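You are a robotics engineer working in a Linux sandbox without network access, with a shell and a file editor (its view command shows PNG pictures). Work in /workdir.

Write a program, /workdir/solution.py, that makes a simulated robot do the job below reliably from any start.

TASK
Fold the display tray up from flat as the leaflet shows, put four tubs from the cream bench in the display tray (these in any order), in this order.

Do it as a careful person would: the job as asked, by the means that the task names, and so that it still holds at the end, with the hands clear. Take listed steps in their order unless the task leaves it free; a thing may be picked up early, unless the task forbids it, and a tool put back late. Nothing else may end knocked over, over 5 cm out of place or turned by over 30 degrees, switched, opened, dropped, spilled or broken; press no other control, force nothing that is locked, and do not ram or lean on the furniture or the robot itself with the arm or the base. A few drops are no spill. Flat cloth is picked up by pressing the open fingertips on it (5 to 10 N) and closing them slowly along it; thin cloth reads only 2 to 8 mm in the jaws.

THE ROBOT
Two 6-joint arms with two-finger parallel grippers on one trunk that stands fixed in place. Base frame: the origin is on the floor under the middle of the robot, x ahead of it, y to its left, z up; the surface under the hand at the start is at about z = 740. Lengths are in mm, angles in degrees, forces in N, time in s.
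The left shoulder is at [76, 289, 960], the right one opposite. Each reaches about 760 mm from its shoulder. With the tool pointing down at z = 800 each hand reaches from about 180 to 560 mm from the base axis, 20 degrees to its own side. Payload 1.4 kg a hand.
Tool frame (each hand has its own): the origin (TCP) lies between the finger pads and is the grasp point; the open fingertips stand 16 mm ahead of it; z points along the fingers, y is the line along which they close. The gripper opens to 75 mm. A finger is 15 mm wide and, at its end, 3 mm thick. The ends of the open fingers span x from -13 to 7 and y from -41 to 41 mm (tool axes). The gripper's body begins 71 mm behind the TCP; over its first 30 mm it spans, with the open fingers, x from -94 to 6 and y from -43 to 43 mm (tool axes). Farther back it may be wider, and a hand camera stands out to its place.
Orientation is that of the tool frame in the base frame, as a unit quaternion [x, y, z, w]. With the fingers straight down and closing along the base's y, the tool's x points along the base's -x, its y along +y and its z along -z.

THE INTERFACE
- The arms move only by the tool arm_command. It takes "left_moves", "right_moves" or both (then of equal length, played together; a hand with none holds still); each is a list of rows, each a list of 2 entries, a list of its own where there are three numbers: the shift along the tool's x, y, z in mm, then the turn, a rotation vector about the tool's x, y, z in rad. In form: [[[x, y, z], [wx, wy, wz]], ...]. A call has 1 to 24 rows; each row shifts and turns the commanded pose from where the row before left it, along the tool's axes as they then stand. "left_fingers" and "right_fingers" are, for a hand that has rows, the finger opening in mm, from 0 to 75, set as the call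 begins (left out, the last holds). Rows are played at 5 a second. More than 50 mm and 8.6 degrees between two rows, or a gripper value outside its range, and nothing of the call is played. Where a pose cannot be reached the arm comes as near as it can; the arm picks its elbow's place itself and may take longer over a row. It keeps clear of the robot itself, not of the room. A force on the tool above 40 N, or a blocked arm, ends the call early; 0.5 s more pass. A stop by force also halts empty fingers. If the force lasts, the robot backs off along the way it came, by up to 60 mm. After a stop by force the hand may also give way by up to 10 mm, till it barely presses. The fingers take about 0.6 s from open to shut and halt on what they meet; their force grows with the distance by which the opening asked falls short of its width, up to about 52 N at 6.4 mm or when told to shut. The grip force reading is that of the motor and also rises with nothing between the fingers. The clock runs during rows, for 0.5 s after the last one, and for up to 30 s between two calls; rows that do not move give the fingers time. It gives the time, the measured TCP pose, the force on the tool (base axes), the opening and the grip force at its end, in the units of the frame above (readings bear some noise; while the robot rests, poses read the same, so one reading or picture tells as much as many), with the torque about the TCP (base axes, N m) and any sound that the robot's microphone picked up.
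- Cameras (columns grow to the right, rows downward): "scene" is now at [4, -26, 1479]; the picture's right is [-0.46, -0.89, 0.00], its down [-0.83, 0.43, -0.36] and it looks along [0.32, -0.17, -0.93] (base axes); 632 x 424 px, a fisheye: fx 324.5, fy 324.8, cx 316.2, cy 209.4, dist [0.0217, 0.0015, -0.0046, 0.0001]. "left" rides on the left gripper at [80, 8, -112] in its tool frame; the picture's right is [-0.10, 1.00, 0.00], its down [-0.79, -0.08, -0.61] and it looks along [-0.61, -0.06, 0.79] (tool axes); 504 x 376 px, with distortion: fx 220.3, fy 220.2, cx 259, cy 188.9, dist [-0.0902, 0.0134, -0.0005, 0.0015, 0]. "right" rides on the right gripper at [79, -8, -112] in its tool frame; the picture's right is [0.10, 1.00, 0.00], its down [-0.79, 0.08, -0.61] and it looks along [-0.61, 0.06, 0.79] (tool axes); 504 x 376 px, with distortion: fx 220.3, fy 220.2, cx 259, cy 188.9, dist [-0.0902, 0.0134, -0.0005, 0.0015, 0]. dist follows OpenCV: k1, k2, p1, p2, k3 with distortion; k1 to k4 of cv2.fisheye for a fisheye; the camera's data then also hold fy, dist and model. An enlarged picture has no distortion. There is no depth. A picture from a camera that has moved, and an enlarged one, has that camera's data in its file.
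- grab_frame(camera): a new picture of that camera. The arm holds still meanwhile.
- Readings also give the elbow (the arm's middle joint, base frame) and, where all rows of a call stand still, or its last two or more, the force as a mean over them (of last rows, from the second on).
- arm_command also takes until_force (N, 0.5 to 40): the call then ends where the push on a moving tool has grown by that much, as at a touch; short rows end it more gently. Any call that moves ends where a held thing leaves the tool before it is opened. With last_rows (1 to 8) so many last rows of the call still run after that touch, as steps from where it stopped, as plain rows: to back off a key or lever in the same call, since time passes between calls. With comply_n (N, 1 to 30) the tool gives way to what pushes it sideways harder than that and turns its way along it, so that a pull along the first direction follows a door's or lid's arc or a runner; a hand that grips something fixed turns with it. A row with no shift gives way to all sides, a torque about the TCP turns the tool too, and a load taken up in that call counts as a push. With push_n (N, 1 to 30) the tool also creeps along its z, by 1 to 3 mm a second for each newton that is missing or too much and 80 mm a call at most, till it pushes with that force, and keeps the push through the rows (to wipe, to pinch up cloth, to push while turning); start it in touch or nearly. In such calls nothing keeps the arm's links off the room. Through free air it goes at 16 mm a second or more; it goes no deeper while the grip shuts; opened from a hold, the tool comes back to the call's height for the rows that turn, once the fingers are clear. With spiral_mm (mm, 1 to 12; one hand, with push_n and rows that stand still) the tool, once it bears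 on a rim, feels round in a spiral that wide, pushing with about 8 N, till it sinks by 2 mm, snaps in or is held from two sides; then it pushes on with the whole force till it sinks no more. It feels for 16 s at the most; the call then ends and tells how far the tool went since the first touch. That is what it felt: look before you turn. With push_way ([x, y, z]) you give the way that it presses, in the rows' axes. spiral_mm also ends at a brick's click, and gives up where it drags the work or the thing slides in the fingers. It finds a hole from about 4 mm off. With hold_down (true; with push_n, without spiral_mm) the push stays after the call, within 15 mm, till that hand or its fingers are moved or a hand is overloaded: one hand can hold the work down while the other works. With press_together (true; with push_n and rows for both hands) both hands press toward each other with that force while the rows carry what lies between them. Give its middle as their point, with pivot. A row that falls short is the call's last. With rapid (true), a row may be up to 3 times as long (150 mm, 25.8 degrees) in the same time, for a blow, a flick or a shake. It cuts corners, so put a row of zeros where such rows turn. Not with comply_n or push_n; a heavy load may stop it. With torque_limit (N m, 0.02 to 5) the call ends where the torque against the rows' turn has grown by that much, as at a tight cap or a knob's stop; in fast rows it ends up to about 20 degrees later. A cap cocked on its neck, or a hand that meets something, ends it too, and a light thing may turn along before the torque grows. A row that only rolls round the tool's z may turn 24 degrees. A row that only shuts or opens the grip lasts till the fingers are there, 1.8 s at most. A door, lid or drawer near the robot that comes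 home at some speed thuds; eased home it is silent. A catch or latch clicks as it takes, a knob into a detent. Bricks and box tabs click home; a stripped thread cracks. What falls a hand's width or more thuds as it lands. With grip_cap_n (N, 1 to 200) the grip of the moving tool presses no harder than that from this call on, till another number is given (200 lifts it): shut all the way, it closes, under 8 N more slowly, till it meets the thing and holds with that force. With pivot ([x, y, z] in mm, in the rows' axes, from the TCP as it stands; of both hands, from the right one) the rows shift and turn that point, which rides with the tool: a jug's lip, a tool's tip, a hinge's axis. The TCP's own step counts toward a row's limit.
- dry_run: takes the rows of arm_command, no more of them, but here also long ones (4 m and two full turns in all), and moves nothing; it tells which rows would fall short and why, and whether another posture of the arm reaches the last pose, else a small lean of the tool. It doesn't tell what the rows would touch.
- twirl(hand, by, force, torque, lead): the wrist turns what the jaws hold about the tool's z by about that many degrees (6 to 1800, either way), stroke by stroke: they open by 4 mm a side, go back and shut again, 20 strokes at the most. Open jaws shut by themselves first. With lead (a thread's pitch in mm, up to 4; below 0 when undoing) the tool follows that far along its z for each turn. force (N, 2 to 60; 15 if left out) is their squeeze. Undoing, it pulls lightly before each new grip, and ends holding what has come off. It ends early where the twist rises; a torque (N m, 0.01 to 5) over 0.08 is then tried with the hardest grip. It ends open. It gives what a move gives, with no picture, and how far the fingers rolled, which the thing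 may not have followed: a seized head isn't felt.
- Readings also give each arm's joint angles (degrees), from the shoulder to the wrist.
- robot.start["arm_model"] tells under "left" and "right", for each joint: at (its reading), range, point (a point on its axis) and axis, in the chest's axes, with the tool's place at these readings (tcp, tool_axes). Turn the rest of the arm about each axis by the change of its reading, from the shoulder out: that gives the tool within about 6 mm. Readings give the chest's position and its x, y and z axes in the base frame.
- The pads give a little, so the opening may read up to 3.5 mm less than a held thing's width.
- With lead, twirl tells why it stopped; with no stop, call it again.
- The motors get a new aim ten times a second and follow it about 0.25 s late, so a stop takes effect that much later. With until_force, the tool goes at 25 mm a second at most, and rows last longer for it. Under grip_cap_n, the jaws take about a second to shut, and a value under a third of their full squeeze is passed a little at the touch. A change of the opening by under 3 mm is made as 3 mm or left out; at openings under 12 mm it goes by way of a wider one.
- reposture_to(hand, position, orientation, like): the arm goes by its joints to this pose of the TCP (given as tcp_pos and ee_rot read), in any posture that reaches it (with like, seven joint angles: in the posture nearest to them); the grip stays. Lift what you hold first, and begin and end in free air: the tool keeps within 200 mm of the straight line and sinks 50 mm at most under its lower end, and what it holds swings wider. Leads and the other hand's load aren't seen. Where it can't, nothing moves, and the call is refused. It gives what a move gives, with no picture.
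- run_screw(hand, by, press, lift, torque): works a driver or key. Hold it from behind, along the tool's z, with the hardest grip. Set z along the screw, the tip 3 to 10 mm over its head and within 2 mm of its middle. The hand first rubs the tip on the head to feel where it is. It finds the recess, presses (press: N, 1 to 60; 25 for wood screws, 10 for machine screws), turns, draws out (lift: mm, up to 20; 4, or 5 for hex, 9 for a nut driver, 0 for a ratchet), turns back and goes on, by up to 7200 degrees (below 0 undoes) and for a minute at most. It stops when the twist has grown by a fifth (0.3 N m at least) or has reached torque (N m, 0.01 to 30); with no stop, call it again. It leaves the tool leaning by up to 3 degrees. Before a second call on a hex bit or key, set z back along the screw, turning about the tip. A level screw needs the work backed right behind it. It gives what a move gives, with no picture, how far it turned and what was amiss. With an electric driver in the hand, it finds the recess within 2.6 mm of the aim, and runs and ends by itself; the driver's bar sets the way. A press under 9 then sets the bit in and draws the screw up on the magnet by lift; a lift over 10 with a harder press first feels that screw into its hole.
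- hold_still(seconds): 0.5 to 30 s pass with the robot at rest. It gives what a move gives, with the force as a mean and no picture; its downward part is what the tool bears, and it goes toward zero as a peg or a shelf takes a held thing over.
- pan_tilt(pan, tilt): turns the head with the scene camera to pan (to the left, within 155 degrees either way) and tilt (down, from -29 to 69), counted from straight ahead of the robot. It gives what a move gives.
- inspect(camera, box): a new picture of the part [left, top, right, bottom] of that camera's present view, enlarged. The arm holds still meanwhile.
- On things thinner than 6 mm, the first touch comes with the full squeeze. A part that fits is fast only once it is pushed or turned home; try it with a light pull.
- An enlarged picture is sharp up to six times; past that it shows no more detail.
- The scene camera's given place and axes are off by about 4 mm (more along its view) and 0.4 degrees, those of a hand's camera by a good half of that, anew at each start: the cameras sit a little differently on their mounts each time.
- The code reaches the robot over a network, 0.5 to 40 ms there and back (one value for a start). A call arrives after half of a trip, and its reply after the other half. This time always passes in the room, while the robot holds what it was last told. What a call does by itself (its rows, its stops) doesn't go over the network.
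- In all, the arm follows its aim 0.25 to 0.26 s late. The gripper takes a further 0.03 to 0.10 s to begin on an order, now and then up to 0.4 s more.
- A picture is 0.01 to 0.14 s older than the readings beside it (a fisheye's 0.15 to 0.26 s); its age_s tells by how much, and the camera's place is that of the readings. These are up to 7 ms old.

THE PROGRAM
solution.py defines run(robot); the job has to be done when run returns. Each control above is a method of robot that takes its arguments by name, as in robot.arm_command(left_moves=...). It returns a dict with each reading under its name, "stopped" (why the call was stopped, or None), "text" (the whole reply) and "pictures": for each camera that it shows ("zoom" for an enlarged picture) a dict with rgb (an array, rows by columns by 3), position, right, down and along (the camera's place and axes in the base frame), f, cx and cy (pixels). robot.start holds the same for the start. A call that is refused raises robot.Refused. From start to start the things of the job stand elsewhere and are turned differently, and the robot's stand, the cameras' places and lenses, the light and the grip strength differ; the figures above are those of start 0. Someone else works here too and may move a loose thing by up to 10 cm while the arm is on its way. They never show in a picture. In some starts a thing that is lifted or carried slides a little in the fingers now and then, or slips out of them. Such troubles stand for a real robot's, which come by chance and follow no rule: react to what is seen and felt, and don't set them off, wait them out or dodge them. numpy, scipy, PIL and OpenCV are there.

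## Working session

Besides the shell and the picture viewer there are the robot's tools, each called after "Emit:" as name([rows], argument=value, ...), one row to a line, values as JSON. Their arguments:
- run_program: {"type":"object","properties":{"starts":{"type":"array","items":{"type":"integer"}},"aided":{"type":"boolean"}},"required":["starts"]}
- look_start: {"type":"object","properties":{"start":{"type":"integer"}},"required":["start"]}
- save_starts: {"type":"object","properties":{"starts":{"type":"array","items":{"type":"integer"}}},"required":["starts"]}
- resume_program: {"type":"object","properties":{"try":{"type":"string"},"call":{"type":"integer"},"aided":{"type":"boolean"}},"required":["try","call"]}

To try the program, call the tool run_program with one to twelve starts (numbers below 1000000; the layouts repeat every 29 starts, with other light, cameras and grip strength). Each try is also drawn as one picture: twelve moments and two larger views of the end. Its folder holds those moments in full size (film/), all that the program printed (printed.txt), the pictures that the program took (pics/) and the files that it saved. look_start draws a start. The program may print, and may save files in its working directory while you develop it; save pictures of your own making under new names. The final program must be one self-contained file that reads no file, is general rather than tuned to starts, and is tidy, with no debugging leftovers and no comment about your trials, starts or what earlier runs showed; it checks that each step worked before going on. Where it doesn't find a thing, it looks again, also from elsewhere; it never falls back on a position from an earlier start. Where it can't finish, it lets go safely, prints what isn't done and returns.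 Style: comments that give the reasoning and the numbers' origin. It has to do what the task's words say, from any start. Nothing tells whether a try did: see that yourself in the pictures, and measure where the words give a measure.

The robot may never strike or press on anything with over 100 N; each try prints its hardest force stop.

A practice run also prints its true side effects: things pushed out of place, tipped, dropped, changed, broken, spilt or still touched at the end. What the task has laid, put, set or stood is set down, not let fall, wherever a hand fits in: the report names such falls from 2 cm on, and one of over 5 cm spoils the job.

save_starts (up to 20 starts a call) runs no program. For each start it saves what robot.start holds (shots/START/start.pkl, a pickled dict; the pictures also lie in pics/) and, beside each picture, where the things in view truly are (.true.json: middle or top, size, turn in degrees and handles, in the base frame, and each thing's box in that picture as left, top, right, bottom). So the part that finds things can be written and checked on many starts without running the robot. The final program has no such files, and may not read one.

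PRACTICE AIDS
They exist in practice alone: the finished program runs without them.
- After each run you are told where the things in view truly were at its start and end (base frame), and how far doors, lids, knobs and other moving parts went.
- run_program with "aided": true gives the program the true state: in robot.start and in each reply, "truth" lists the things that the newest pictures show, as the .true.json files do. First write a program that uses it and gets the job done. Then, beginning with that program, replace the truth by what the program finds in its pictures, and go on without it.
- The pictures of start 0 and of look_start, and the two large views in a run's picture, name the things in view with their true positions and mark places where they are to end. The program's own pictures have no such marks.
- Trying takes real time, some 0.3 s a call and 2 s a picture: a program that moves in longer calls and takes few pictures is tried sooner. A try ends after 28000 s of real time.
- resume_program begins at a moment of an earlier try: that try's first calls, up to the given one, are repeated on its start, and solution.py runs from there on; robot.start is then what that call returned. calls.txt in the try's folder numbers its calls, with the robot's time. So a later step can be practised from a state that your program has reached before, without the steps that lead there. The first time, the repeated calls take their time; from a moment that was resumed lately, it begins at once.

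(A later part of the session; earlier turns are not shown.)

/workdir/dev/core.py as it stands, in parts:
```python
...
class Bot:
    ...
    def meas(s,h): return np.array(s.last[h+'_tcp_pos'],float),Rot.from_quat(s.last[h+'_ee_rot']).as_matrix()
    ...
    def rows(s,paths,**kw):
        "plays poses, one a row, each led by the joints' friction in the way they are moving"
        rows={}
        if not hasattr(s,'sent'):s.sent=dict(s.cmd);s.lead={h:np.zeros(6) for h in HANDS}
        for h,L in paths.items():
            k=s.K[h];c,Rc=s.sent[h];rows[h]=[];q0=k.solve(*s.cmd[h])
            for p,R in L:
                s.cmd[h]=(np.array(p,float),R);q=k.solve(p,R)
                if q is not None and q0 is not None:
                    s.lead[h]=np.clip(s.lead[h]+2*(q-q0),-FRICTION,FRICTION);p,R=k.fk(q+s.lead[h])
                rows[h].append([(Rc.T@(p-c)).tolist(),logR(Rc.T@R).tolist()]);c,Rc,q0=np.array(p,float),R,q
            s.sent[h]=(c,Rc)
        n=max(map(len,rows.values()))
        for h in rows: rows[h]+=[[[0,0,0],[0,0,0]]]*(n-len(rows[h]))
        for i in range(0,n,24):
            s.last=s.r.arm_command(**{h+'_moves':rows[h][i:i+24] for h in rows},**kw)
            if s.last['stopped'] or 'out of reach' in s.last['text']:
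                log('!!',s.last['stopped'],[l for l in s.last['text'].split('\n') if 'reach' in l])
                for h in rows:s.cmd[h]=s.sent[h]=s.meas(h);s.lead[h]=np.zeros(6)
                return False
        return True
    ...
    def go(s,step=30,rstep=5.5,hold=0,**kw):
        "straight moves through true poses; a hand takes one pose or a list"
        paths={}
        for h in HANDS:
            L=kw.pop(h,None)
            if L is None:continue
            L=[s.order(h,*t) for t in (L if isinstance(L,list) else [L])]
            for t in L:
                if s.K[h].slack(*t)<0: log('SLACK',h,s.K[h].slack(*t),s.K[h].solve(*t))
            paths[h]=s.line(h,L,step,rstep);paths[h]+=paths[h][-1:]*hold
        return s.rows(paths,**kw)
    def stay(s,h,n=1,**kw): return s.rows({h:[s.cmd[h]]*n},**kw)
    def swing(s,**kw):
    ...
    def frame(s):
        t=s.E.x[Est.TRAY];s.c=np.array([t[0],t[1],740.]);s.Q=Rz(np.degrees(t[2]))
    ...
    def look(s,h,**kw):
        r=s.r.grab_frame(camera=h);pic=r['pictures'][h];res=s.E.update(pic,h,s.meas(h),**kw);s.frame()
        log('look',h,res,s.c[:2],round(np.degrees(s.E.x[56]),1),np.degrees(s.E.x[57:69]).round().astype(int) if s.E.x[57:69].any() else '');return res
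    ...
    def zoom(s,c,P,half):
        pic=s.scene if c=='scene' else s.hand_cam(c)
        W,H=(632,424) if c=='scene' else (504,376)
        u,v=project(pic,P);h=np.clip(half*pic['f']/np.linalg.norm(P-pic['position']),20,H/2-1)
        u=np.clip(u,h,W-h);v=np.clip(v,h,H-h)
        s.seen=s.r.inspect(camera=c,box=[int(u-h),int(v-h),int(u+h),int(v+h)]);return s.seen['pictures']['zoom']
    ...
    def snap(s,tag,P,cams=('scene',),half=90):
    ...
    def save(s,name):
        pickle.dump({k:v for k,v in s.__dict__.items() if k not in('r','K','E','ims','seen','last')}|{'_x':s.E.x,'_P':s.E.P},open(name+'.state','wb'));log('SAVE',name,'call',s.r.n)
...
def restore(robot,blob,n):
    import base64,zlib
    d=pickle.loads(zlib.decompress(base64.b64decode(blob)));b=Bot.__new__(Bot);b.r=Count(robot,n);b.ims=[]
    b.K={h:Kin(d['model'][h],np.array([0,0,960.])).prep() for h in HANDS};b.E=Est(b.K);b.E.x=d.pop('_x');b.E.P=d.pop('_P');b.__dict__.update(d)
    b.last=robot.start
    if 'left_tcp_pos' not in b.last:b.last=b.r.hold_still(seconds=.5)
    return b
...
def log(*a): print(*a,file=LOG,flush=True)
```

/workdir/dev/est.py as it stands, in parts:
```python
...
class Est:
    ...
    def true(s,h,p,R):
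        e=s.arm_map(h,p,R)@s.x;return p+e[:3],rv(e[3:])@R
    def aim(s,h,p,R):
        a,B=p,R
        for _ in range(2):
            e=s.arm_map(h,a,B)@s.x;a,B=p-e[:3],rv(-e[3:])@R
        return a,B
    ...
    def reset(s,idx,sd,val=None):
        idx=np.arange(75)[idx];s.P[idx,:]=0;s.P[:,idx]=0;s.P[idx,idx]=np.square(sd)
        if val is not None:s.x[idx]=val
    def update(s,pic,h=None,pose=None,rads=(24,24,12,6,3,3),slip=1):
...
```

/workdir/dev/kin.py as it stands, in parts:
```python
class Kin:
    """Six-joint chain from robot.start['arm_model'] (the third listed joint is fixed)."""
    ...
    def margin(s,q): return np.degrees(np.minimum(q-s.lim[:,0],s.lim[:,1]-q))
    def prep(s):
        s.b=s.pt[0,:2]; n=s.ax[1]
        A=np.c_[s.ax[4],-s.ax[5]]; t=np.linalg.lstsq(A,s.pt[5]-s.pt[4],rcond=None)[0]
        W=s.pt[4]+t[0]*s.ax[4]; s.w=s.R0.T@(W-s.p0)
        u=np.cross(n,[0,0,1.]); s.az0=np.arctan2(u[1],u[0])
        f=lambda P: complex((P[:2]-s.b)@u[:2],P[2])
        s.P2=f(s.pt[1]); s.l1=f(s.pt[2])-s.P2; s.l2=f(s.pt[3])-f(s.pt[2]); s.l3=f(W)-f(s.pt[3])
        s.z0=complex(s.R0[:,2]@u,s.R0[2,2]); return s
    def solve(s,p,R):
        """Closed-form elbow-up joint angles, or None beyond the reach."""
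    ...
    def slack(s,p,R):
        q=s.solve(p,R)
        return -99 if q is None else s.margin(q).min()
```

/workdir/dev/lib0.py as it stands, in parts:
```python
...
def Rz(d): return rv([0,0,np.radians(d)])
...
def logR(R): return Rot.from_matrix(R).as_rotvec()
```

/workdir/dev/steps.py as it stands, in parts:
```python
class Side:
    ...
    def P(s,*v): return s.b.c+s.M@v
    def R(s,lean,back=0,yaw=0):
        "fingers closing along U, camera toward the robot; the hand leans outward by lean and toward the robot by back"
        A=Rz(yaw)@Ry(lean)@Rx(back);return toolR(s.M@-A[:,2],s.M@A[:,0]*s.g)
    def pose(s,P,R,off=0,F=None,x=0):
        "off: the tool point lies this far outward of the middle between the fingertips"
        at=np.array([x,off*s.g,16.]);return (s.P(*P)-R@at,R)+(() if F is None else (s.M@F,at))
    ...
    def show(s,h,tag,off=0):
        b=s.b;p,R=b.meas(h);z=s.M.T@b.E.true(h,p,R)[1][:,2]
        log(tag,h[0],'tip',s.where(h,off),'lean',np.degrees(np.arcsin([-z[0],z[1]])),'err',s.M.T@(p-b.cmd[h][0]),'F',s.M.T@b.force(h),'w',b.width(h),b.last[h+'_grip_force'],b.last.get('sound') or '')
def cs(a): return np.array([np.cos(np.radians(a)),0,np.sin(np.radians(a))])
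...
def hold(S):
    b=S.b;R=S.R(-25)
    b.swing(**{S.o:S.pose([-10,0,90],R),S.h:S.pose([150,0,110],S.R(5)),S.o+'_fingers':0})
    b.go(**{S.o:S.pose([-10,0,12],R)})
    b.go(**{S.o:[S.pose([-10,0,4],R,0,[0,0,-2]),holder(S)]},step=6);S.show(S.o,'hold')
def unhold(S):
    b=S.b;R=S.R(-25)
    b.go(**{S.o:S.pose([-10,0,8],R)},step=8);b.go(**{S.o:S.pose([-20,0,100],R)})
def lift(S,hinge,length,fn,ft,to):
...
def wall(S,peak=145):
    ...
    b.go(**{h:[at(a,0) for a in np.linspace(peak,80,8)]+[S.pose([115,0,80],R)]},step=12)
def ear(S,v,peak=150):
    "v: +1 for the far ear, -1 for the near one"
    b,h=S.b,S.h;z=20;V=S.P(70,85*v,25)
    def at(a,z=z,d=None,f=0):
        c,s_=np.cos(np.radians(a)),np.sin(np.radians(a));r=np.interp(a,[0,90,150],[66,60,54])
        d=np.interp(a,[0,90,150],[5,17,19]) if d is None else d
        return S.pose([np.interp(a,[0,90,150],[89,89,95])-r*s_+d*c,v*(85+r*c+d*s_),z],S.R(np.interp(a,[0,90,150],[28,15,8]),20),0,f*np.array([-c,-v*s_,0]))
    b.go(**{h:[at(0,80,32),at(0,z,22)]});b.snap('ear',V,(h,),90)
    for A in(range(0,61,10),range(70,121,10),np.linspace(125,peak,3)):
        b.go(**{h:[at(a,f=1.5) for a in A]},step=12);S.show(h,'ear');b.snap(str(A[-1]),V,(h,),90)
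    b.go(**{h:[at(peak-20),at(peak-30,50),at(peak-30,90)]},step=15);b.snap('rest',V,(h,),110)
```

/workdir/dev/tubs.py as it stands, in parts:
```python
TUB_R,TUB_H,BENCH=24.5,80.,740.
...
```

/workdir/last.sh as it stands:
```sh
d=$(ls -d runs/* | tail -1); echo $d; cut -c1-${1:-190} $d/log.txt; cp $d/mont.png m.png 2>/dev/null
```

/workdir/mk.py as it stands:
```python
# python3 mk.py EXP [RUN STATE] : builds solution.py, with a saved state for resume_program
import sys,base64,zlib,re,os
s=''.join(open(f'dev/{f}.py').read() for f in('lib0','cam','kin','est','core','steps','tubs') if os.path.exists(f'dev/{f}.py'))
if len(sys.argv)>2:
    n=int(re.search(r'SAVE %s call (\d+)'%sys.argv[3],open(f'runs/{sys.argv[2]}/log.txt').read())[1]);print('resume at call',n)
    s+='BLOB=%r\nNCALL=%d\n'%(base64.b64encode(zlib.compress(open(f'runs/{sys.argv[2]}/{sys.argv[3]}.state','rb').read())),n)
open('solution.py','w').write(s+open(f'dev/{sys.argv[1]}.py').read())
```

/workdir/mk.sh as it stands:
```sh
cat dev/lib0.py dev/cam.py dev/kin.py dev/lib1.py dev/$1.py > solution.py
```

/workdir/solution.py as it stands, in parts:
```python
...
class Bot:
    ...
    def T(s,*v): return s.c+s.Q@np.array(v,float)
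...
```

```bash
cd /workdir && sh last.sh 260
```

```text
runs/031_start3
!! None ["right hand out of reach, approached as far as the arm can: row 8 (row 8: the arm would meet the robot's body; short by 8.0 mm and 0.0 degrees)"]
SNAP ear ([444.0, -1.0, 741.0], 179.0, 0) {'right back ear': -8.7, 'back wall': 74.1, 'right front ear': 1.2}
!! None ["right hand out of reach, approached as far as the arm can: row 1 (row 1: the arm would meet the robot's body; short by 13.0 mm and 1.0 degrees)"]
ear r tip [ 116.2 -152.3   44.8] lean [26.1 19.8] err [0. 0. 0.] F [1.5 0.5 2.8] w 0.0 0.1 
SNAP 60 ([444.0, -1.0, 741.0], 179.0, 0) {'right back ear': -8.7, 'back wall': 74.1, 'right front ear': 1.2}
!! None ["right hand out of reach, approached as far as the arm can: row 2 (row 2: the arm would meet the robot's body; short by 10.0 mm and 1.0 degrees)"]
ear r tip [ 108.8 -148.2   40.9] lean [24.5 20.2] err [0. 0. 0.] F [ 2.  -2.3  0.5] w 0.0 0.0 
SNAP 120 ([444.0, -1.0, 741.0], 179.0, 0) {'right back ear': -8.7, 'back wall': 74.1, 'right front ear': 1.2}
!! stopped in row 10 (right hand): the force on the tool passed its limit at 44 N (the readings are from after the stop); the commanded pose is now the measured one []
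ear r tip [  48.6 -135.4   34.2] lean [17.7  6.7] err [0. 0. 0.] F [ 0.4  0.4 11.1] w 0.0 0.0 
SNAP 150.0 ([444.0, -1.0, 743.0], 179.0, 1) {'right back ear': 6.4, 'right wall top': -2.0, 'right outer wall': -4.4, 'back wall': 132.1, 'left outer wall': 1.0, 'right front ear': 1.2, 'left front ear': 0.9}
!! stopped in row 6 (right hand): the force on the tool passed its limit at 48 N (the readings are from after the stop); the commanded pose is now the measured one []
SNAP rest ([444.0, -1.0, 743.0], 179.0, 1) {'right back ear': 6.0, 'right wall top': -2.0, 'right outer wall': -4.3, 'back wall': 133.2, 'left outer wall': 1.0, 'right front ear': 1.2, 'left front ear': 0.9}
SNAP ear ([533.0, 28.0, 741.0], -168.0, 0) {'back wall': 74.4, 'left back ear': -8.3}
ear r tip [ 40.4 122.1  14.5] lean [18.5 19.1] err [ 1.4 -0.4 -4.7] F [-0.9  2.  -1.1] w 0.0 0.0 
SNAP 60 ([525.0, 45.0, 741.0], -169.0, 0) {'back wall': 75.0, 'left back ear': -8.3}
ear r tip [36.8 66.3 12.2] lean [ 9.8 18.9] err [ 0.5 -1.  -5.5] F [-3.   5.5 -1.7] w 0.0 0.2 
SNAP 120 ([514.0, 64.0, 741.0], -173.0, 0) {'back wall': 74.4, 'left back ear': -8.3}
ear r tip [58.4 44.7 12.6] lean [ 6.1 19.5] err [ 2.2 -0.1 -5.4] F [-2.4  4.7 -3.4] w 0.0 0.0 
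SNAP 150.0 ([514.0, 64.0, 741.0], -173.0, 0) {'back wall': 74.4, 'left back ear': -8.3}
SNAP rest ([514.0, 64.0, 741.0], -173.0, 0) {'back wall': 74.4, 'left back ear': -8.3}
SAVE ears call 126
```

```bash
cd /workdir && python3 - <<'E'
s=open('dev/kin.py').read()
s=s.replace("return -99 if q is None else s.margin(q).min()","return -99 if q is None else min(s.margin(q).min(),(np.linalg.norm((p+R@s.w)[:2]-s.b)-205)/3)")
open('dev/kin.py','w').write(s)
s=open('dev/core.py').read()
s=s.replace("s.lead[h]=np.zeros(6)\n                return False","s.lead[h]=np.zeros(6)\n                raise RuntimeError('stopped')")
s=s.replace("log('SLACK',h,s.K[h].slack(*t),s.K[h].solve(*t))","log('SLACK',h,round(s.K[h].slack(*t),1))")
open('dev/core.py','w').write(s)
s=open('dev/steps.py').read()
s=s[:s.index('def ear(')]
s+='''def ear(S,v,peak=150):
    "v: +1 for the far ear, -1 for the near one"
    b,h=S.b,S.h;z=20;V=S.P(70,85*v,25);back=20 if v>0 else 0;lead=14 if v>0 else 27
    def at(a,z=z,d=0,f=0):
        c,s_=np.cos(np.radians(a)),np.sin(np.radians(a));l=np.interp(a,[0,90,150],[60,56,48])
        return S.pose([np.interp(a,[0,90,150],[90,85,78])-l*s_+d,v*(85+l*c+lead),z],S.R(np.interp(a,[0,90,150],[20,12,8]),back),0,f*np.array([-c,-v*s_,0]))
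    b.go(**{h:[at(0,80,30),at(0,z,20)]});b.snap('ear',V,(h,),90)
    for A in(range(0,61,10),range(70,121,10),np.linspace(125,peak,3)):
        b.go(**{h:[at(a,f=1.5) for a in A]},step=12);S.show(h,'ear');b.snap(str(A[-1]),V,(h,),90)
    b.go(**{h:[at(peak-20),at(peak-30,50),at(peak-30,90)]},step=15);b.snap('rest',V,(h,),110)
'''
open('dev/steps.py','w').write(s)
exec(''.join(open(f'dev/{f}.py').read() for f in('lib0','cam','kin')))
m=pickle.load(open('runs/026_start3/rec.pkl','rb'))[1];k=Kin(m['right'],np.array([0,0,960.])).prep();print(k.w,k.b)
E
python3 mk.py e13 029_start3 wall1
```

```text
[ -44.    -0.  -166.3] [  60. -300.]
resume at call 106
```

Emit:
resume_program(try="029_start3", call=106, aided=true)

```text
start 3: the program ran to its end; ended at 169 s after 20 calls; force stops 0; side effects: tub tray is still touched; picture: runs/032_start3/film.png
truly, at the start (base frame, mm): display tray middle [435.0, -38.0, 741.0], turned 167.0 degrees; tub middle [502.0, 242.0, 780.0], turned -120.0 degrees; display tray inside top [434.0, -42.0, 743.0], turned 167.0 degrees; tub middle [570.0, -294.0, 780.0], turned -97.0 degrees; tub middle [582.0, 367.0, 780.0], turned -109.0 degrees; tub middle [374.0, -246.0, 780.0], turned -115.0 degrees; display tray back wall middle [411.0, -141.0, 741.0], turned to 0.0 degrees (shut 90.0, open 0.0); display tray right back ear middle [293.0, -112.0, 741.0], turned to -0.0 degrees (shut 90.0, open 0.0); display tray right outer wall middle [325.0, -12.0, 741.0], turned to 0.0 degrees (shut 90.0, open 0.0); display tray right wall top middle [299.0, -6.0, 741.0], turned to 0.0 degrees (shut 90.0, open 0.0); display tray left back ear middle [529.0, -168.0, 741.0], turned to 0.0 degrees (shut 90.0, open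 0.0); display tray right inner wall middle [273.0, 0.0, 741.0], turned to 0.0 degrees (shut 90.0, open 0.0); display tray left outer wall middle [544.0, -64.0, 741.0], turned to 0.0 degrees (shut 90.0, open 0.0); display tray left wall top middle [571.0, -70.0, 741.0], turned to 0.0 degrees (shut 90.0, open 0.0); display tray front wall middle [459.0, 65.0, 741.0], turned to 0.0 degrees (shut 90.0, open 0.0); display tray left inner wall middle [597.0, -77.0, 741.0], turned to 0.0 degrees (shut 90.0, open 0.0)
truly, at the end (base frame, mm): display tray middle [444.0, -2.0, 741.0], turned 179.0 degrees; tub middle [403.0, -435.0, 780.0], turned -147.0 degrees; display tray inside top [444.0, -6.0, 743.0], turned 179.0 degrees; tub middle [392.0, 433.0, 780.0], turned -79.0 degrees; tub middle [496.0, -434.0, 780.0], turned -115.0 degrees; tub middle [485.0, 442.0, 780.0], turned -98.0 degrees; display tray left back ear middle [535.0, -61.0, 777.0], turned to 80.1 degrees (shut 90.0, open 0.0); display tray front wall middle [446.0, 104.0, 742.0], turned to 0.0 degrees (shut 90.0, open 0.0); display tray right outer wall middle [332.0, 0.0, 741.0], turned to 0.0 degrees (shut 90.0, open 0.0); display tray back wall middle [443.0, -93.0, 763.0], turned to 65.0 degrees (shut 90.0, open 0.0); display tray left outer wall middle [557.0, -3.0, 742.0], turned to 0.0 degrees (shut 90.0, open 0.0); display tray right back ear middle [354.0, -59.0, 777.0], turned to 81.8 degrees (shut 90.0, open 0.0); display tray left wall top middle [584.0, -3.0, 742.0], turned to -0.0 degrees (shut 90.0, open 0.0); display tray right wall top middle [304.0, 0.0, 742.0], turned to -0.0 degrees (shut 90.0, open 0.0); display tray left inner wall middle [611.0, -4.0, 742.0], turned to -0.0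 degrees (shut 90.0, open 0.0); display tray right front ear middle [324.0, 104.0, 742.0], turned to 1.2 degrees (shut 90.0, open 0.0)
truly, parts that move: display tray back wall turns from 90 (shut) to 0 (open) degrees: 0 at the start, 0 to 92.2 on the way, 65 at the end; display tray right back ear turns from 90 (shut) to 0 (open) degrees: -0 at the start, -8.7 to 159.2 on the way, 81.8 at the end; display tray right outer wall turns from 90 (shut) to 0 (open) degrees: 0 at the start, 0 to 0 on the way, 0 at the end; display tray right wall top turns from 90 (shut) to 0 (open) degrees: 0 at the start, 0 to 0 on the way, -0 at the end; display tray left back ear turns from 90 (shut) to 0 (open) degrees: 0 at the start, -8.7 to 156.8 on the way, 80.1 at the end; display tray right inner wall turns from 90 (shut) to 0 (open) degrees: 0 at the start, 0 to 0 on the way, -0 at the end; display tray left outer wall turns from 90 (shut) to 0 (open) degrees: 0 at the start, 0 to 0 on the way, 0 at the end; display tray left wall top turns from 90 (shut) to 0 (open) degrees: 0 at the start, 0 to 0 on the way, -0 at the end
```

```bash
cd /workdir && sh last.sh 260
```

```text
runs/032_start3
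SNAP ear ([444.0, -1.0, 741.0], 179.0, 0) {'right back ear': -8.7, 'back wall': 74.1, 'right front ear': 1.2}
ear r tip [  30.3 -141.4   22.4] lean [16.8 -0.1] err [-3.3 -5.4  1.5] F [ 1.3 -3.2  3.3] w 0.0 1.1 
SNAP 60 ([444.0, -1.0, 741.0], 179.0, 0) {'right back ear': 59.5, 'back wall': 89.5, 'right front ear': 1.2}
ear r tip [ 36.1 -83.1  22.1] lean [10.7  0.9] err [-1.8 -1.3  2.7] F [ 1.2 -3.7  4.5] w 0.0 0.0 
SNAP 120 ([444.0, -1.0, 741.0], 179.0, 0) {'right back ear': 134.7, 'back wall': 92.2, 'right front ear': 1.2}
ear r tip [ 57.2 -70.   20. ] lean [7.7 0.3] err [-0.4 -1.5  0.8] F [ 2.2 -2.9  1.5] w 0.0 0.0 
SNAP 150.0 ([444.0, -1.0, 741.0], 179.0, 0) {'right back ear': 158.6, 'back wall': 77.1, 'right front ear': 1.2}
SNAP rest ([444.0, -2.0, 741.0], 179.0, 0) {'right back ear': 82.0, 'back wall': 68.9, 'right front ear': 1.2}
SNAP ear ([444.0, -2.0, 741.0], 179.0, 0) {'left back ear': -8.7, 'back wall': 68.9, 'right back ear': 81.8, 'right front ear': 1.2}
ear r tip [ 34.7 123.9  19.6] lean [14.5 19.2] err [0.7 0.9 0.5] F [-2.6  8.  -1. ] w 0.0 0.1 
SNAP 60 ([444.0, -2.0, 741.0], 179.0, 0) {'left back ear': 67.0, 'back wall': 85.0, 'right back ear': 81.8, 'right front ear': 1.2}
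ear r tip [37.7 68.8 17.5] lean [ 9.1 19.2] err [-1.3  0.5 -0.2] F [-2.6  6.9 -0.6] w 0.0 0.0 
SNAP 120 ([444.0, -2.0, 741.0], 179.0, 0) {'left back ear': 142.7, 'back wall': 79.8, 'right back ear': 81.8, 'right front ear': 1.2}
ear r tip [58.4 54.8 17.5] lean [ 6.7 19.5] err [-0.1  0.3 -0.6] F [-2.5  5.9 -1.5] w 0.0 0.0 
SNAP 150.0 ([444.0, -2.0, 741.0], 179.0, 0) {'left back ear': 156.8, 'back wall': 66.6, 'right back ear': 81.8, 'right front ear': 1.2}
SNAP rest ([444.0, -2.0, 741.0], 179.0, 0) {'left back ear': 80.1, 'back wall': 65.0, 'right back ear': 81.8, 'right front ear': 1.2}
SAVE ears call 126
```

```bash
cd /workdir
python3 - <<'E'
s=open('dev/steps.py').read()
s=s.replace("b.go(**{h:[at(0,80,30),at(0,z,20)]});b.snap('ear',V,(h,),90)","b.go(**{h:[at(0,85,30),at(0,z,20)]})")
s=s[:s.index("    for A in(range(0,61")]
s+='''    b.go(**{h:[at(a,f=1.5) for a in np.linspace(0,peak,16)]},step=12);S.show(h,'ear')
    b.go(**{h:[at(peak-20),at(peak-30,50),at(peak-30,95)]},step=15)
def nudge(S):
    b,h=S.b,S.h;R=S.R(25)
    b.go(**{h:[S.pose([125,0,90],R),S.pose([120,0,30],R)]});b.go(**{h:S.pose([86,0,30],R,0,[-4,0,0])},step=8);b.snap('nudge',S.P(60,0,25),(h,),110)
    b.go(**{h:[S.pose([112,0,32],R),S.pose([135,0,100],R)]},step=15);b.snap('rest',S.P(60,0,25),(h,),110)
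def swivel(b,c1,turn):
    S=Side(b,'right');h=S.h;R=S.R(12,25);P=np.array([81.5,-40,1.5])+24*cs(76);p,R=S.pose(P,R);c0=b.c.copy()
    b.swing(**{h:(p-75*R[:,2],R),h+'_fingers':44});b.go(**{h:(p,R)},step=15);b.stay(h,**{h+'_fingers':0},grip_cap_n=20);S.show(h,'grip')
    p,R=b.E.true(h,*b.meas(h));p=p+[0,0,1.5]
    L=[(c0+(np.r_[c1,BENCH]-c0)*u+Rz(turn*u)@(p-c0),Rz(turn*u)@R) for u in np.linspace(0,1,21)]
    b.go(**{h:L});b.snap('turned',b.c,('scene',),200);q,Q=b.E.true(h,*b.meas(h))
    b.stay(h,**{h+'_fingers':44},grip_cap_n=200);b.go(**{h:(L[-1][0]-70*Q[:,2],Q)},step=15)
    b.E.reset(slice(54,57),[5,5,.05],[*(q+Q@R.T@(c0-p))[:2],b.E.x[56]+logR(Q@R.T)[2]]);b.frame();log('guess',b.c,np.degrees(b.E.x[56]))
'''
open('dev/steps.py','w').write(s)
E
cat > dev/e13.py <<'E'
def run(robot):
    b=restore(robot,BLOB,NCALL)
    S=Side(b,'right');nudge(S);unhold(S)
    S=Side(b,'left');hold(S);wall(S);ear(S,-1);ear(S,1);nudge(S);unhold(S)
    b.swing(left=b.park['left']);b.save('sides')
    swivel(b,[440,0],90);b.swing(**b.park);b.snap('B',b.c,('scene',),235);b.save('poseB')
E
python3 mk.py e13 032_start3 ears
```

```text
resume at call 126
```

Emit:
resume_program(try="032_start3", call=126, aided=true)

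```text
start 3: the program crashed; ended at 248 s after 40 calls; force stops 0; side effects: tub tray back is still touched; picture: runs/033_start3/film.png
truly, at the start (base frame, mm): display tray middle [435.0, -38.0, 741.0], turned 167.0 degrees; tub middle [502.0, 242.0, 780.0], turned -120.0 degrees; display tray inside top [434.0, -42.0, 743.0], turned 167.0 degrees; tub middle [570.0, -294.0, 780.0], turned -97.0 degrees; tub middle [582.0, 367.0, 780.0], turned -109.0 degrees; tub middle [374.0, -246.0, 780.0], turned -115.0 degrees; display tray back wall middle [411.0, -141.0, 741.0], turned to 0.0 degrees (shut 90.0, open 0.0); display tray right back ear middle [293.0, -112.0, 741.0], turned to -0.0 degrees (shut 90.0, open 0.0); display tray right outer wall middle [325.0, -12.0, 741.0], turned to 0.0 degrees (shut 90.0, open 0.0); display tray right wall top middle [299.0, -6.0, 741.0], turned to 0.0 degrees (shut 90.0, open 0.0); display tray left back ear middle [529.0, -168.0, 741.0], turned to 0.0 degrees (shut 90.0, open 0.0); display tray right inner wall middle [273.0, 0.0, 741.0], turned to 0.0 degrees (shut 90.0, open 0.0); display tray left outer wall middle [544.0, -64.0, 741.0], turned to 0.0 degrees (shut 90.0, open 0.0); display tray left wall top middle [571.0, -70.0, 741.0], turned to 0.0 degrees (shut 90.0, open 0.0); display tray front wall middle [459.0, 65.0, 741.0], turned to 0.0 degrees (shut 90.0, open 0.0); display tray left inner wall middle [597.0, -77.0, 741.0], turned to 0.0 degrees (shut 90.0, open 0.0)
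truly, at the end (base frame, mm): display tray middle [442.0, 1.0, 742.0], turned -99.0 degrees; tub middle [403.0, -435.0, 780.0], turned -147.0 degrees; display tray inside top [446.0, 1.0, 743.0], turned -99.0 degrees; tub middle [392.0, 433.0, 780.0], turned -79.0 degrees; tub middle [496.0, -434.0, 780.0], turned -115.0 degrees; tub middle [485.0, 442.0, 780.0], turned -98.0 degrees; display tray back wall middle [528.0, -12.0, 765.0], turned to 77.1 degrees (shut 90.0, open 0.0); display tray right back ear middle [479.0, -96.0, 772.0], turned to 81.7 degrees (shut 90.0, open 0.0); display tray right outer wall middle [425.0, -110.0, 742.0], turned to 0.4 degrees (shut 90.0, open 0.0); display tray right wall top middle [421.0, -137.0, 742.0], turned to -0.0 degrees (shut 90.0, open 0.0); display tray left back ear middle [507.0, 84.0, 772.0], turned to 79.6 degrees (shut 90.0, open 0.0); display tray right inner wall middle [417.0, -164.0, 742.0], turned to -0.0 degrees (shut 90.0, open 0.0); display tray left outer wall middle [459.0, 113.0, 742.0], turned to 0.0 degrees (shut 90.0, open 0.0); display tray front wall middle [353.0, 15.0, 764.0], turned to 70.2 degrees (shut 90.0, open 0.0); display tray right front ear middle [335.0, -105.0, 763.0], turned to -0.9 degrees (shut 90.0, open 0.0); display tray left front ear middle [401.0, 102.0, 775.0], turned to 76.4 degrees (shut 90.0, open 0.0)
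truly, parts that move: display tray back wall turns from 90 (shut) to 0 (open) degrees: 0 at the start, 0 to 92.2 on the way, 77.1 at the end; display tray right back ear turns from 90 (shut) to 0 (open) degrees: -0 at the start, -8.7 to 159.2 on the way, 81.7 at the end; display tray right outer wall turns from 90 (shut) to 0 (open) degrees: 0 at the start, 0 to 0.4 on the way, 0.4 at the end; display tray right wall top turns from 90 (shut) to 0 (open) degrees: 0 at the start, 0 to 0 on the way, -0 at the end; display tray left back ear turns from 90 (shut) to 0 (open) degrees: 0 at the start, -8.7 to 156.8 on the way, 79.6 at the end; display tray right inner wall turns from 90 (shut) to 0 (open) degrees: 0 at the start, 0 to 0 on the way, -0 at the end; display tray left outer wall turns from 90 (shut) to 0 (open) degrees: 0 at the start, 0 to 0 on the way, 0 at the end; display tray left wall top turns from 90 (shut) to 0 (open) degrees: 0 at the start, 0 to 0 on the way, -0 at the end
Traceback (most recent call last):
  File "solution.py", line 535, in run
    swivel(b,[440,0],90);b.swing(**b.park);b.snap('B',b.c,('scene',),235);b.save('poseB')
    ~~~~~~^^^^^^^^^^^^^^
  File "solution.py", line 443, in swivel
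    b.go(**{h:L});b.snap('turned',b.c,('scene',),200);q,Q=b.E.true(h,*b.meas(h))
    ~~~~^^^^^^^^^
  File "solution.py", line 282, in go
    return s.rows(paths,**kw)
           ~~~~~~^^^^^^^^^^^^
  File "solution.py", line 258, in rows
    raise RuntimeError('stopped')
RuntimeError: stopped
```

```bash
cd /workdir && sh last.sh 260
```

```text
runs/033_start3
SNAP nudge ([444.0, -2.0, 741.0], 179.0, 0) {'back wall': 91.6, 'left back ear': 79.7, 'right back ear': 81.8, 'right front ear': 1.1}
SNAP rest ([444.0, -2.0, 741.0], 179.0, 0) {'back wall': 74.8, 'right back ear': 81.8, 'left back ear': 79.7, 'right front ear': 1.1}
hold r tip [-13.2  -6.7  -0.2] lean [-25.1  -1.2] err [23.5  0.2 25.6] F [-3.8  1.3 28.9] w 0.0 0.0 
down l tip [136.1  -4.1   2.9] lean [ 4.2 -0.4] err [ 2.8 -4.2  5.9] F [ 3.3 -6.   4.5] w 59.6 0.0 
push l tip [124.2  -4.8   3.5] lean [ 5.5 -0.5] err [34.1 -7.  -1.5] F [14.1 -1.3  1.9] w 60.7 6.2 
up l tip [64.  -1.6 45.4] lean [12.1  0. ] err [ 2.  -2.6  3.8] F [ 3.5 -5.7  0.8] w 59.6 0.1 
SNAP up ([445.0, 0.0, 741.0], 179.0, 0) {'back wall': 74.8, 'front wall': 13.8, 'right back ear': 81.8, 'left back ear': 79.7, 'right front ear': 1.1}
over l tip [50.  -2.8 34.8] lean [31.6 -0.2] err [-2.8 -1.9 11.8] F [ 3.5 -4.4  9.9] w 0.0 1.3 
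SNAP over ([445.0, 0.0, 741.0], 179.0, 0) {'front wall': 137.0, 'back wall': 74.8, 'right back ear': 81.8, 'left back ear': 79.6, 'right front ear': -3.5, 'left front ear': -3.5}
ear l tip [ 58.4 -71.1  23.8] lean [6.7 0.6] err [ 0.6 -2.8  4.7] F [ 2.3 -4.3  2.1] w 0.0 0.0 
ear l tip [59.6 52.7 21.2] lean [ 6.2 19.3] err [ 0.9 -1.8  3.3] F [-3.7  5.3 -0.7] w 0.0 0.1 
SNAP nudge ([445.0, 0.0, 741.0], 179.0, 0) {'front wall': 91.6, 'back wall': 74.8, 'right back ear': 81.7, 'left back ear': 79.6, 'left front ear': 76.4, 'right front ear': -0.9}
SNAP rest ([445.0, 0.0, 741.0], 179.0, 0) {'back wall': 74.8, 'right back ear': 81.7, 'left back ear': 79.6, 'front wall': 70.3, 'left front ear': 76.4, 'right front ear': -0.9}
SAVE sides call 162
grip r tip [ 85.7 -38.4  26. ] lean [11.3 25.5] err [-1.5  1.4  1.2] F [0. 0. 2.] w 2.4 21.5 
SLACK right -99
SLACK right -99
!! None ["right hand out of reach, approached as far as the arm can: row 20 (row 20: the arm can't take that pose from this posture; short by 4.0 mm and 1.0 degrees)"]
```

View /workdir/m.png

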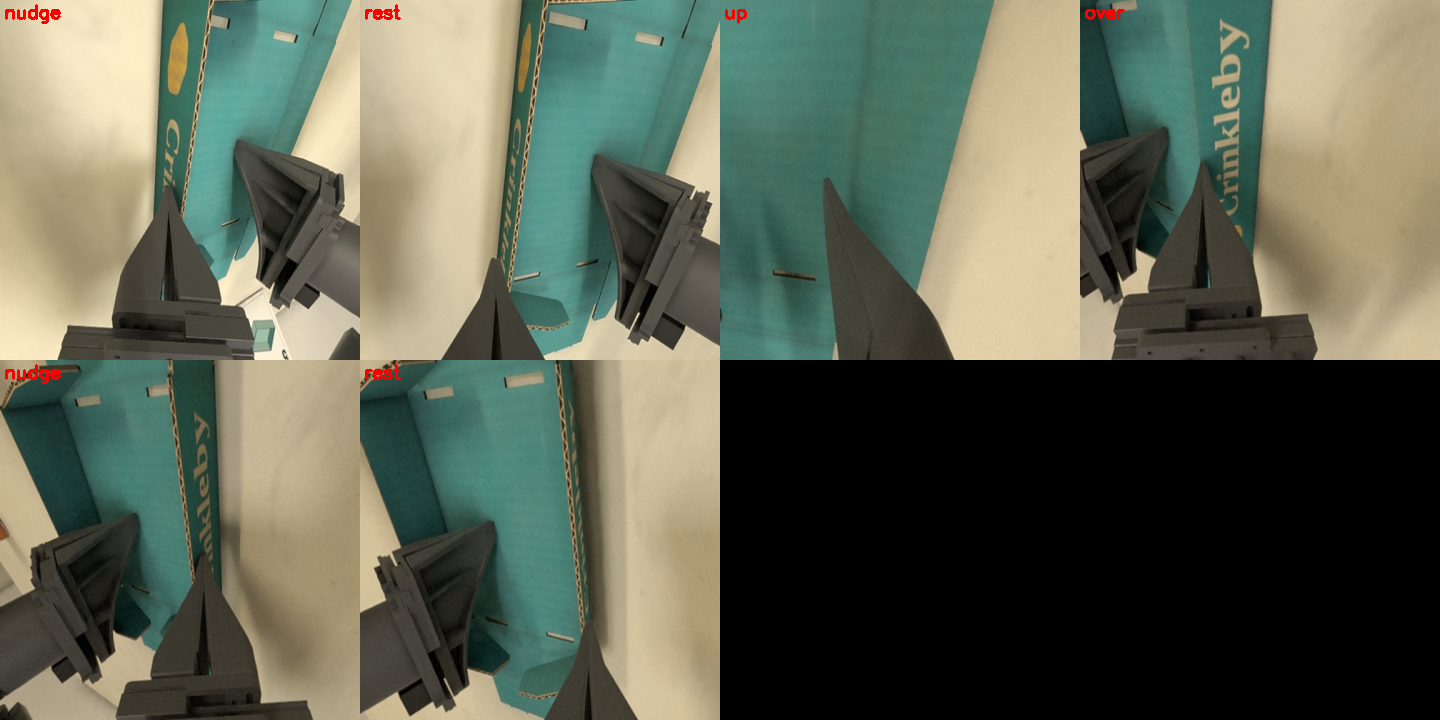

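```bash
cd /workdir && python3 - <<'E'
s=open('dev/steps.py').read()
s=s.replace("z=20;V=S.P(70,85*v,25);back=20 if v>0 else 0;lead=14 if v>0 else 27","z=15;V=S.P(70,85*v,25);back=20 if v>0 else 0;lead=15 if v>0 else 28")
s=s.replace("l=np.interp(a,[0,90,150],[60,56,48])","l=np.interp(a,[0,90,150],[52,54,47])")
old=s[s.index("    S=Side(b,'right');h=S.h;R=S.R(12,25)"):s.index("    b.swing(**{h:(p-75*R")]
new='''    S=Side(b,'right');h=S.h;c0=b.c.copy()
    def path(p,R): return [(c0+(np.r_[c1,BENCH]-c0)*u+Rz(turn*u)@(p-c0),Rz(turn*u)@R) for u in np.linspace(0,1,21)]
    for lean,back,V in((10,20,-40),(8,25,-45),(5,30,-48),(2,35,-50),(0,42,-50)):
        p,R=S.pose(np.array([81.5,V,1.5])+24*cs(78),S.R(lean,back));L=path(p,R)
        if min(b.K[h].slack(*b.E.aim(h,t[0]+[8,0,0],t[1])) for t in L+[(L[-1][0]-55*L[-1][1][:,2],L[-1][1])])>3:break
    log('swivel',lean,back)
'''
s=s.replace(old,new).replace("    L=[(c0+(np.r_[c1,BENCH]-c0)*u+Rz(turn*u)@(p-c0),Rz(turn*u)@R) for u in np.linspace(0,1,21)]\n","    L=path(p,R)\n").replace("L[-1][0]-70*Q[:,2],Q","L[-1][0]-55*Q[:,2],Q")
open('dev/steps.py','w').write(s)
E
cat > dev/e13.py <<'E'
def hinge(b,**kw):
    for n,(a,sd) in kw.items():b.E.reset([57+HINGES.index(n)],np.radians([sd]),np.radians([a]))
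def run(robot):
    b=restore(robot,BLOB,NCALL)
    S=Side(b,'left');hold(S);ear(S,-1);nudge(S);unhold(S)
    b.swing(left=b.park['left']);b.save('sides')
    swivel(b,[430,0],90);b.swing(**b.park);b.snap('B',b.c,('scene',),235)
    hinge(b,N=(73,4),F=(73,4),NL=(80,5),NR=(80,5),FL=(80,5),FR=(80,5))
    log(b.E.update(b.zoom('scene',b.c,235),rads=(12,6,3,3)));b.frame();log(b.c,np.degrees(b.E.x[56:69]));b.save('poseB')
E
python3 mk.py e13 033_start3 sides
```

```text
resume at call 162
```

Emit:
resume_program(try="033_start3", call=162, aided=true)

```text
start 3: the program ran to its end; ended at 283 s after 24 calls; force stops 0; side effects: none; picture: runs/034_start3/film.png
truly, at the start (base frame, mm): display tray middle [435.0, -38.0, 741.0], turned 167.0 degrees; tub middle [502.0, 242.0, 780.0], turned -120.0 degrees; display tray inside top [434.0, -42.0, 743.0], turned 167.0 degrees; tub middle [570.0, -294.0, 780.0], turned -97.0 degrees; tub middle [582.0, 367.0, 780.0], turned -109.0 degrees; tub middle [374.0, -246.0, 780.0], turned -115.0 degrees; display tray back wall middle [411.0, -141.0, 741.0], turned to 0.0 degrees (shut 90.0, open 0.0); display tray right back ear middle [293.0, -112.0, 741.0], turned to -0.0 degrees (shut 90.0, open 0.0); display tray right outer wall middle [325.0, -12.0, 741.0], turned to 0.0 degrees (shut 90.0, open 0.0); display tray right wall top middle [299.0, -6.0, 741.0], turned to 0.0 degrees (shut 90.0, open 0.0); display tray left back ear middle [529.0, -168.0, 741.0], turned to 0.0 degrees (shut 90.0, open 0.0); display tray right inner wall middle [273.0, 0.0, 741.0], turned to 0.0 degrees (shut 90.0, open 0.0); display tray left outer wall middle [544.0, -64.0, 741.0], turned to 0.0 degrees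 (shut 90.0, open 0.0); display tray left wall top middle [571.0, -70.0, 741.0], turned to 0.0 degrees (shut 90.0, open 0.0); display tray front wall middle [459.0, 65.0, 741.0], turned to 0.0 degrees (shut 90.0, open 0.0); display tray left inner wall middle [597.0, -77.0, 741.0], turned to 0.0 degrees (shut 90.0, open 0.0)
truly, at the end (base frame, mm): display tray middle [432.0, -3.0, 741.0], turned -90.0 degrees; tub middle [403.0, -435.0, 780.0], turned -147.0 degrees; display tray inside top [436.0, -3.0, 743.0], turned -90.0 degrees; tub middle [392.0, 433.0, 780.0], turned -79.0 degrees; tub middle [496.0, -434.0, 780.0], turned -115.0 degrees; tub middle [485.0, 442.0, 780.0], turned -98.0 degrees; display tray right inner wall middle [430.0, -170.0, 742.0], turned to -0.0 degrees (shut 90.0, open 0.0); display tray right front ear middle [375.0, -95.0, 775.0], turned to 78.0 degrees (shut 90.0, open 0.0); display tray right wall top middle [431.0, -143.0, 742.0], turned to -0.0 degrees (shut 90.0, open 0.0); display tray left inner wall middle [433.0, 164.0, 742.0], turned to -0.0 degrees (shut 90.0, open 0.0); display tray left front ear middle [377.0, 91.0, 775.0], turned to 76.2 degrees (shut 90.0, open 0.0); display tray right outer wall middle [431.0, -115.0, 742.0], turned to 0.3 degrees (shut 90.0, open 0.0); display tray left wall top middle [433.0, 137.0, 742.0], turned to -0.0 degrees (shut 90.0, open 0.0)
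truly, parts that move: display tray back wall turns from 90 (shut) to 0 (open) degrees: 0 at the start, 0 to 91.6 on the way, 74.9 at the end; display tray right back ear turns from 90 (shut) to 0 (open) degrees: -0 at the start, -0 to 81.8 on the way, 81.6 at the end; display tray right outer wall turns from 90 (shut) to 0 (open) degrees: 0 at the start, 0 to 0.3 on the way, 0.3 at the end; display tray right wall top turns from 90 (shut) to 0 (open) degrees: 0 at the start, 0 to 0 on the way, -0 at the end; display tray left back ear turns from 90 (shut) to 0 (open) degrees: 0 at the start, 0 to 80.1 on the way, 79.5 at the end; display tray right inner wall turns from 90 (shut) to 0 (open) degrees: 0 at the start, 0 to 0 on the way, -0 at the end; display tray left outer wall turns from 90 (shut) to 0 (open) degrees: 0 at the start, 0 to 0 on the way, 0 at the end; display tray left wall top turns from 90 (shut) to 0 (open) degrees: 0 at the start, 0 to 0 on the way, -0 at the end
```

```bash
cd /workdir && sh last.sh 260; cp $(ls runs/034_start3/pics/*zoom.png | tail -1) m.png
```

```text
runs/034_start3
hold r tip [-13.9  -6.7  -1.6] lean [-24.7  -1.2] err [22.9  0.1 24.2] F [-1.5  2.4 29.2] w 0.0 0.0 
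ear l tip [ 54.3 -70.4  20.7] lean [7.9 0.6] err [-3.6 -0.3  6.5] F [ 1.4 -3.9  4.5] w 0.0 0.1 
SNAP nudge ([445.0, 0.0, 741.0], 179.0, 0) {'front wall': 91.6, 'back wall': 74.7, 'right back ear': 81.7, 'left back ear': 79.6, 'right front ear': 78.3, 'left front ear': 76.4}
SNAP rest ([445.0, 0.0, 741.0], 179.0, 0) {'back wall': 74.7, 'right back ear': 81.7, 'left back ear': 79.6, 'front wall': 70.6, 'right front ear': 78.3, 'left front ear': 76.4}
SAVE sides call 176
swivel 5 30
grip r tip [ 83.4 -46.2  27. ] lean [ 5.2 30.4] err [-2.8  1.7  2.1] F [-1.6  2.7  3.6] w 2.4 22.3 
SNAP turned ([433.0, -2.0, 742.0], -91.0, 0) {'right back ear': 81.6, 'back wall': 84.4, 'right front ear': 78.0, 'left back ear': 79.5, 'front wall': 70.4, 'left front ear': 76.2}
guess [433.5   0.9 740. ] 88.16758238931675
SNAP B ([432.0, -3.0, 741.0], -90.0, 0) {'right front ear': 78.0, 'left front ear': 76.2}
(153, 219)
[433.8  -4.1 740. ] [89.1 75.5 86.6 84.6 73.  80.  80.   0.   0.   0.   0.   0.   0. ]
SAVE poseB call 186
```

View /workdir/m.png

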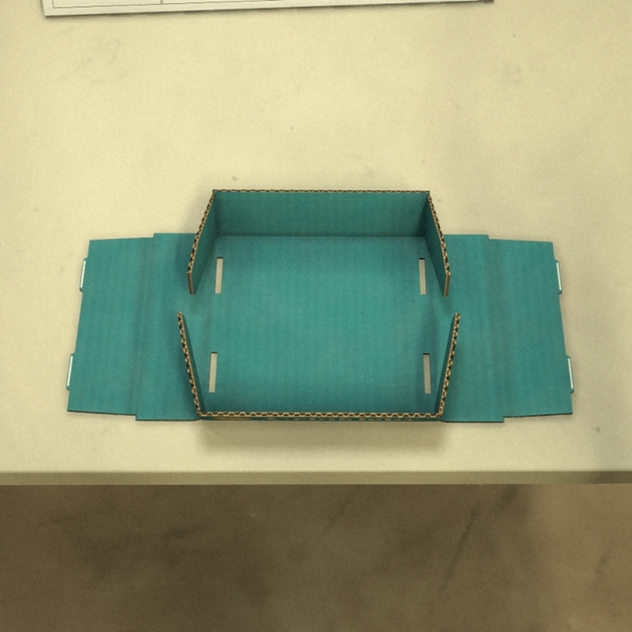

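```bash
cd /workdir
cat >> dev/steps.py <<'E'
def end(S):
    b,h=S.b,S.h;z0=lift(S,88.3,100.7,6,2.5,50);w=36;V=S.P(85,0,40);H=np.array([88.3,0,z0])
    b.go(**{h:S.pose([200,0,100],S.R(15))});b.stay(h,**{h+'_fingers':w});b.snap('rest1',V,(h,),130)
    def at(a,f):
        edge=100*cs(a)-15*cs(65)+7*cs(-25);face=84*cs(a)+4*cs(a-90);u=np.clip((a-55)/25,0,1)
        return S.pose(H+edge*(1-u)+face*u,S.R(25),-w/2,f*cs(a+90))
    b.go(**{h:[S.pose([212,0,60],S.R(25),-w/2),S.pose([205,0,8],S.R(25),-w/2)]})
    b.go(**{h:[at(10,0)]+[at(a,2.5) for a in np.linspace(15,90,12)]},step=12);S.show(h,'90',-w/2);b.snap('90',V,(h,),100);b.save('up'+h)
    roll(S)
def roll(S):
    b,h=S.b,S.h;w=36;V=S.P(85,0,40);F=np.array([86,0,51])
    def at(a,f): return S.pose(F+32*cs(a)+4*cs(a-90),S.R(np.interp(a,[90,180],[25,0])),-w/2,f*cs(a+90))
    for A in((100,115,130),(145,160,175)):
        b.go(**{h:[at(a,7) for a in A]},step=6);S.show(h,'roll',-w/2);b.snap(str(A[-1]),V,(h,'scene'),100)
    for z in(35,16):
        b.go(**{h:S.pose([55,0,z],S.R(0),-w/2,[0,0,-8])},step=6);S.show(h,'down',-w/2);b.snap('z%d'%z,V,(h,'scene'),100)
    b.go(**{h:S.pose([84,0,16],S.R(0)),h+'_fingers':0},step=3,grip_cap_n=30,hold=4);S.show(h,'pinch');b.snap('pinch',V,(h,'scene'),100)
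    b.stay(h,**{h+'_fingers':30},grip_cap_n=200);b.go(**{h:S.pose([84,0,100],S.R(0))},step=15);b.snap('rest',V,(h,'scene'),100)
E
cat > dev/e14.py <<'E'
def run(robot):
    b=restore(robot,BLOB,NCALL)
    S=Side(b,'right');hold(S);b.E.reset(slice(54,57),[3,3,.02]);b.look(S.h);b.save('held');end(S);b.save('end1')
E
python3 mk.py e14 034_start3 poseB
```

```text
resume at call 186
```

Emit:
resume_program(try="034_start3", call=186, aided=true)

```text
start 3: the program crashed; ended at 305 s after 14 calls; force stops 1, the hardest at 40 N; side effects: tub tray is still touched; picture: runs/035_start3/film.png
truly, at the start (base frame, mm): display tray middle [435.0, -38.0, 741.0], turned 167.0 degrees; tub middle [502.0, 242.0, 780.0], turned -120.0 degrees; display tray inside top [434.0, -42.0, 743.0], turned 167.0 degrees; tub middle [570.0, -294.0, 780.0], turned -97.0 degrees; tub middle [582.0, 367.0, 780.0], turned -109.0 degrees; tub middle [374.0, -246.0, 780.0], turned -115.0 degrees; display tray back wall middle [411.0, -141.0, 741.0], turned to 0.0 degrees (shut 90.0, open 0.0); display tray right back ear middle [293.0, -112.0, 741.0], turned to -0.0 degrees (shut 90.0, open 0.0); display tray right outer wall middle [325.0, -12.0, 741.0], turned to 0.0 degrees (shut 90.0, open 0.0); display tray right wall top middle [299.0, -6.0, 741.0], turned to 0.0 degrees (shut 90.0, open 0.0); display tray left back ear middle [529.0, -168.0, 741.0], turned to 0.0 degrees (shut 90.0, open 0.0); display tray right inner wall middle [273.0, 0.0, 741.0], turned to 0.0 degrees (shut 90.0, open 0.0); display tray left outer wall middle [544.0, -64.0, 741.0], turned to 0.0 degrees (shut 90.0, open 0.0); display tray left wall top middle [571.0, -70.0,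 741.0], turned to 0.0 degrees (shut 90.0, open 0.0); display tray front wall middle [459.0, 65.0, 741.0], turned to 0.0 degrees (shut 90.0, open 0.0); display tray left inner wall middle [597.0, -77.0, 741.0], turned to 0.0 degrees (shut 90.0, open 0.0)
truly, at the end (base frame, mm): display tray middle [432.0, -3.0, 741.0], turned -90.0 degrees; tub middle [403.0, -435.0, 780.0], turned -147.0 degrees; display tray inside top [436.0, -3.0, 743.0], turned -90.0 degrees; tub middle [392.0, 433.0, 780.0], turned -79.0 degrees; tub middle [496.0, -434.0, 780.0], turned -115.0 degrees; tub middle [485.0, 442.0, 780.0], turned -98.0 degrees; display tray right inner wall middle [430.0, -168.0, 759.0], turned to 0.1 degrees (shut 90.0, open 0.0); display tray front wall middle [342.0, -2.0, 764.0], turned to 70.4 degrees (shut 90.0, open 0.0); display tray left front ear middle [377.0, 91.0, 775.0], turned to 76.2 degrees (shut 90.0, open 0.0); display tray back wall middle [520.0, -4.0, 765.0], turned to 74.8 degrees (shut 90.0, open 0.0); display tray left back ear middle [485.0, 88.0, 773.0], turned to 79.5 degrees (shut 90.0, open 0.0); display tray right wall top middle [431.0, -142.0, 753.0], turned to -0.2 degrees (shut 90.0, open 0.0); display tray left outer wall middle [433.0, 109.0, 742.0], turned to 0.0 degrees (shut 90.0, open 0.0); display tray right outer wall middle [431.0, -115.0, 747.0], turned to 12.8 degrees (shut 90.0, open 0.0); display tray left wall top middle [433.0, 137.0, 742.0], turned to -0.0 degrees (shut 90.0, open 0.0); display tray right back ear middle [484.0, -94.0, 773.0], turned to 81.6 degrees (shut 90.0, open 0.0)
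truly, parts that move: display tray back wall turns from 90 (shut) to 0 (open) degrees: 0 at the start, 0 to 84.4 on the way, 74.8 at the end; display tray right back ear turns from 90 (shut) to 0 (open) degrees: -0 at the start, -0 to 81.7 on the way, 81.6 at the end; display tray right outer wall turns from 90 (shut) to 0 (open) degrees: 0 at the start, 0 to 39 on the way, 12.8 at the end; display tray right wall top turns from 90 (shut) to 0 (open) degrees: 0 at the start, -0.2 to 11.4 on the way, -0.2 at the end; display tray left back ear turns from 90 (shut) to 0 (open) degrees: 0 at the start, 0 to 79.6 on the way, 79.5 at the end; display tray right inner wall turns from 90 (shut) to 0 (open) degrees: 0 at the start, 0 to 10.2 on the way, 0.1 at the end; display tray left outer wall turns from 90 (shut) to 0 (open) degrees: 0 at the start, 0 to 0 on the way, 0 at the end; display tray left wall top turns from 90 (shut) to 0 (open) degrees: 0 at the start, 0 to 0 on the way, -0 at the end
Traceback (most recent call last):
  File "solution.py", line 555, in run
    S=Side(b,'right');hold(S);b.E.reset(slice(54,57),[3,3,.02]);b.look(S.h);b.save('held');end(S);b.save('end1')
                                                                                           ~~~^^^
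  File "solution.py", line 457, in end
    b.go(**{h:[S.pose([212,0,60],S.R(25),-w/2),S.pose([205,0,8],S.R(25),-w/2)]})
    ~~~~^^^^^^^^^^^^^^^^^^^^^^^^^^^^^^^^^^^^^^^^^^^^^^^^^^^^^^^^^^^^^^^^^^^^^^^^
  File "solution.py", line 282, in go
    return s.rows(paths,**kw)
           ~~~~~~^^^^^^^^^^^^
  File "solution.py", line 258, in rows
    raise RuntimeError('stopped')
RuntimeError: stopped
```

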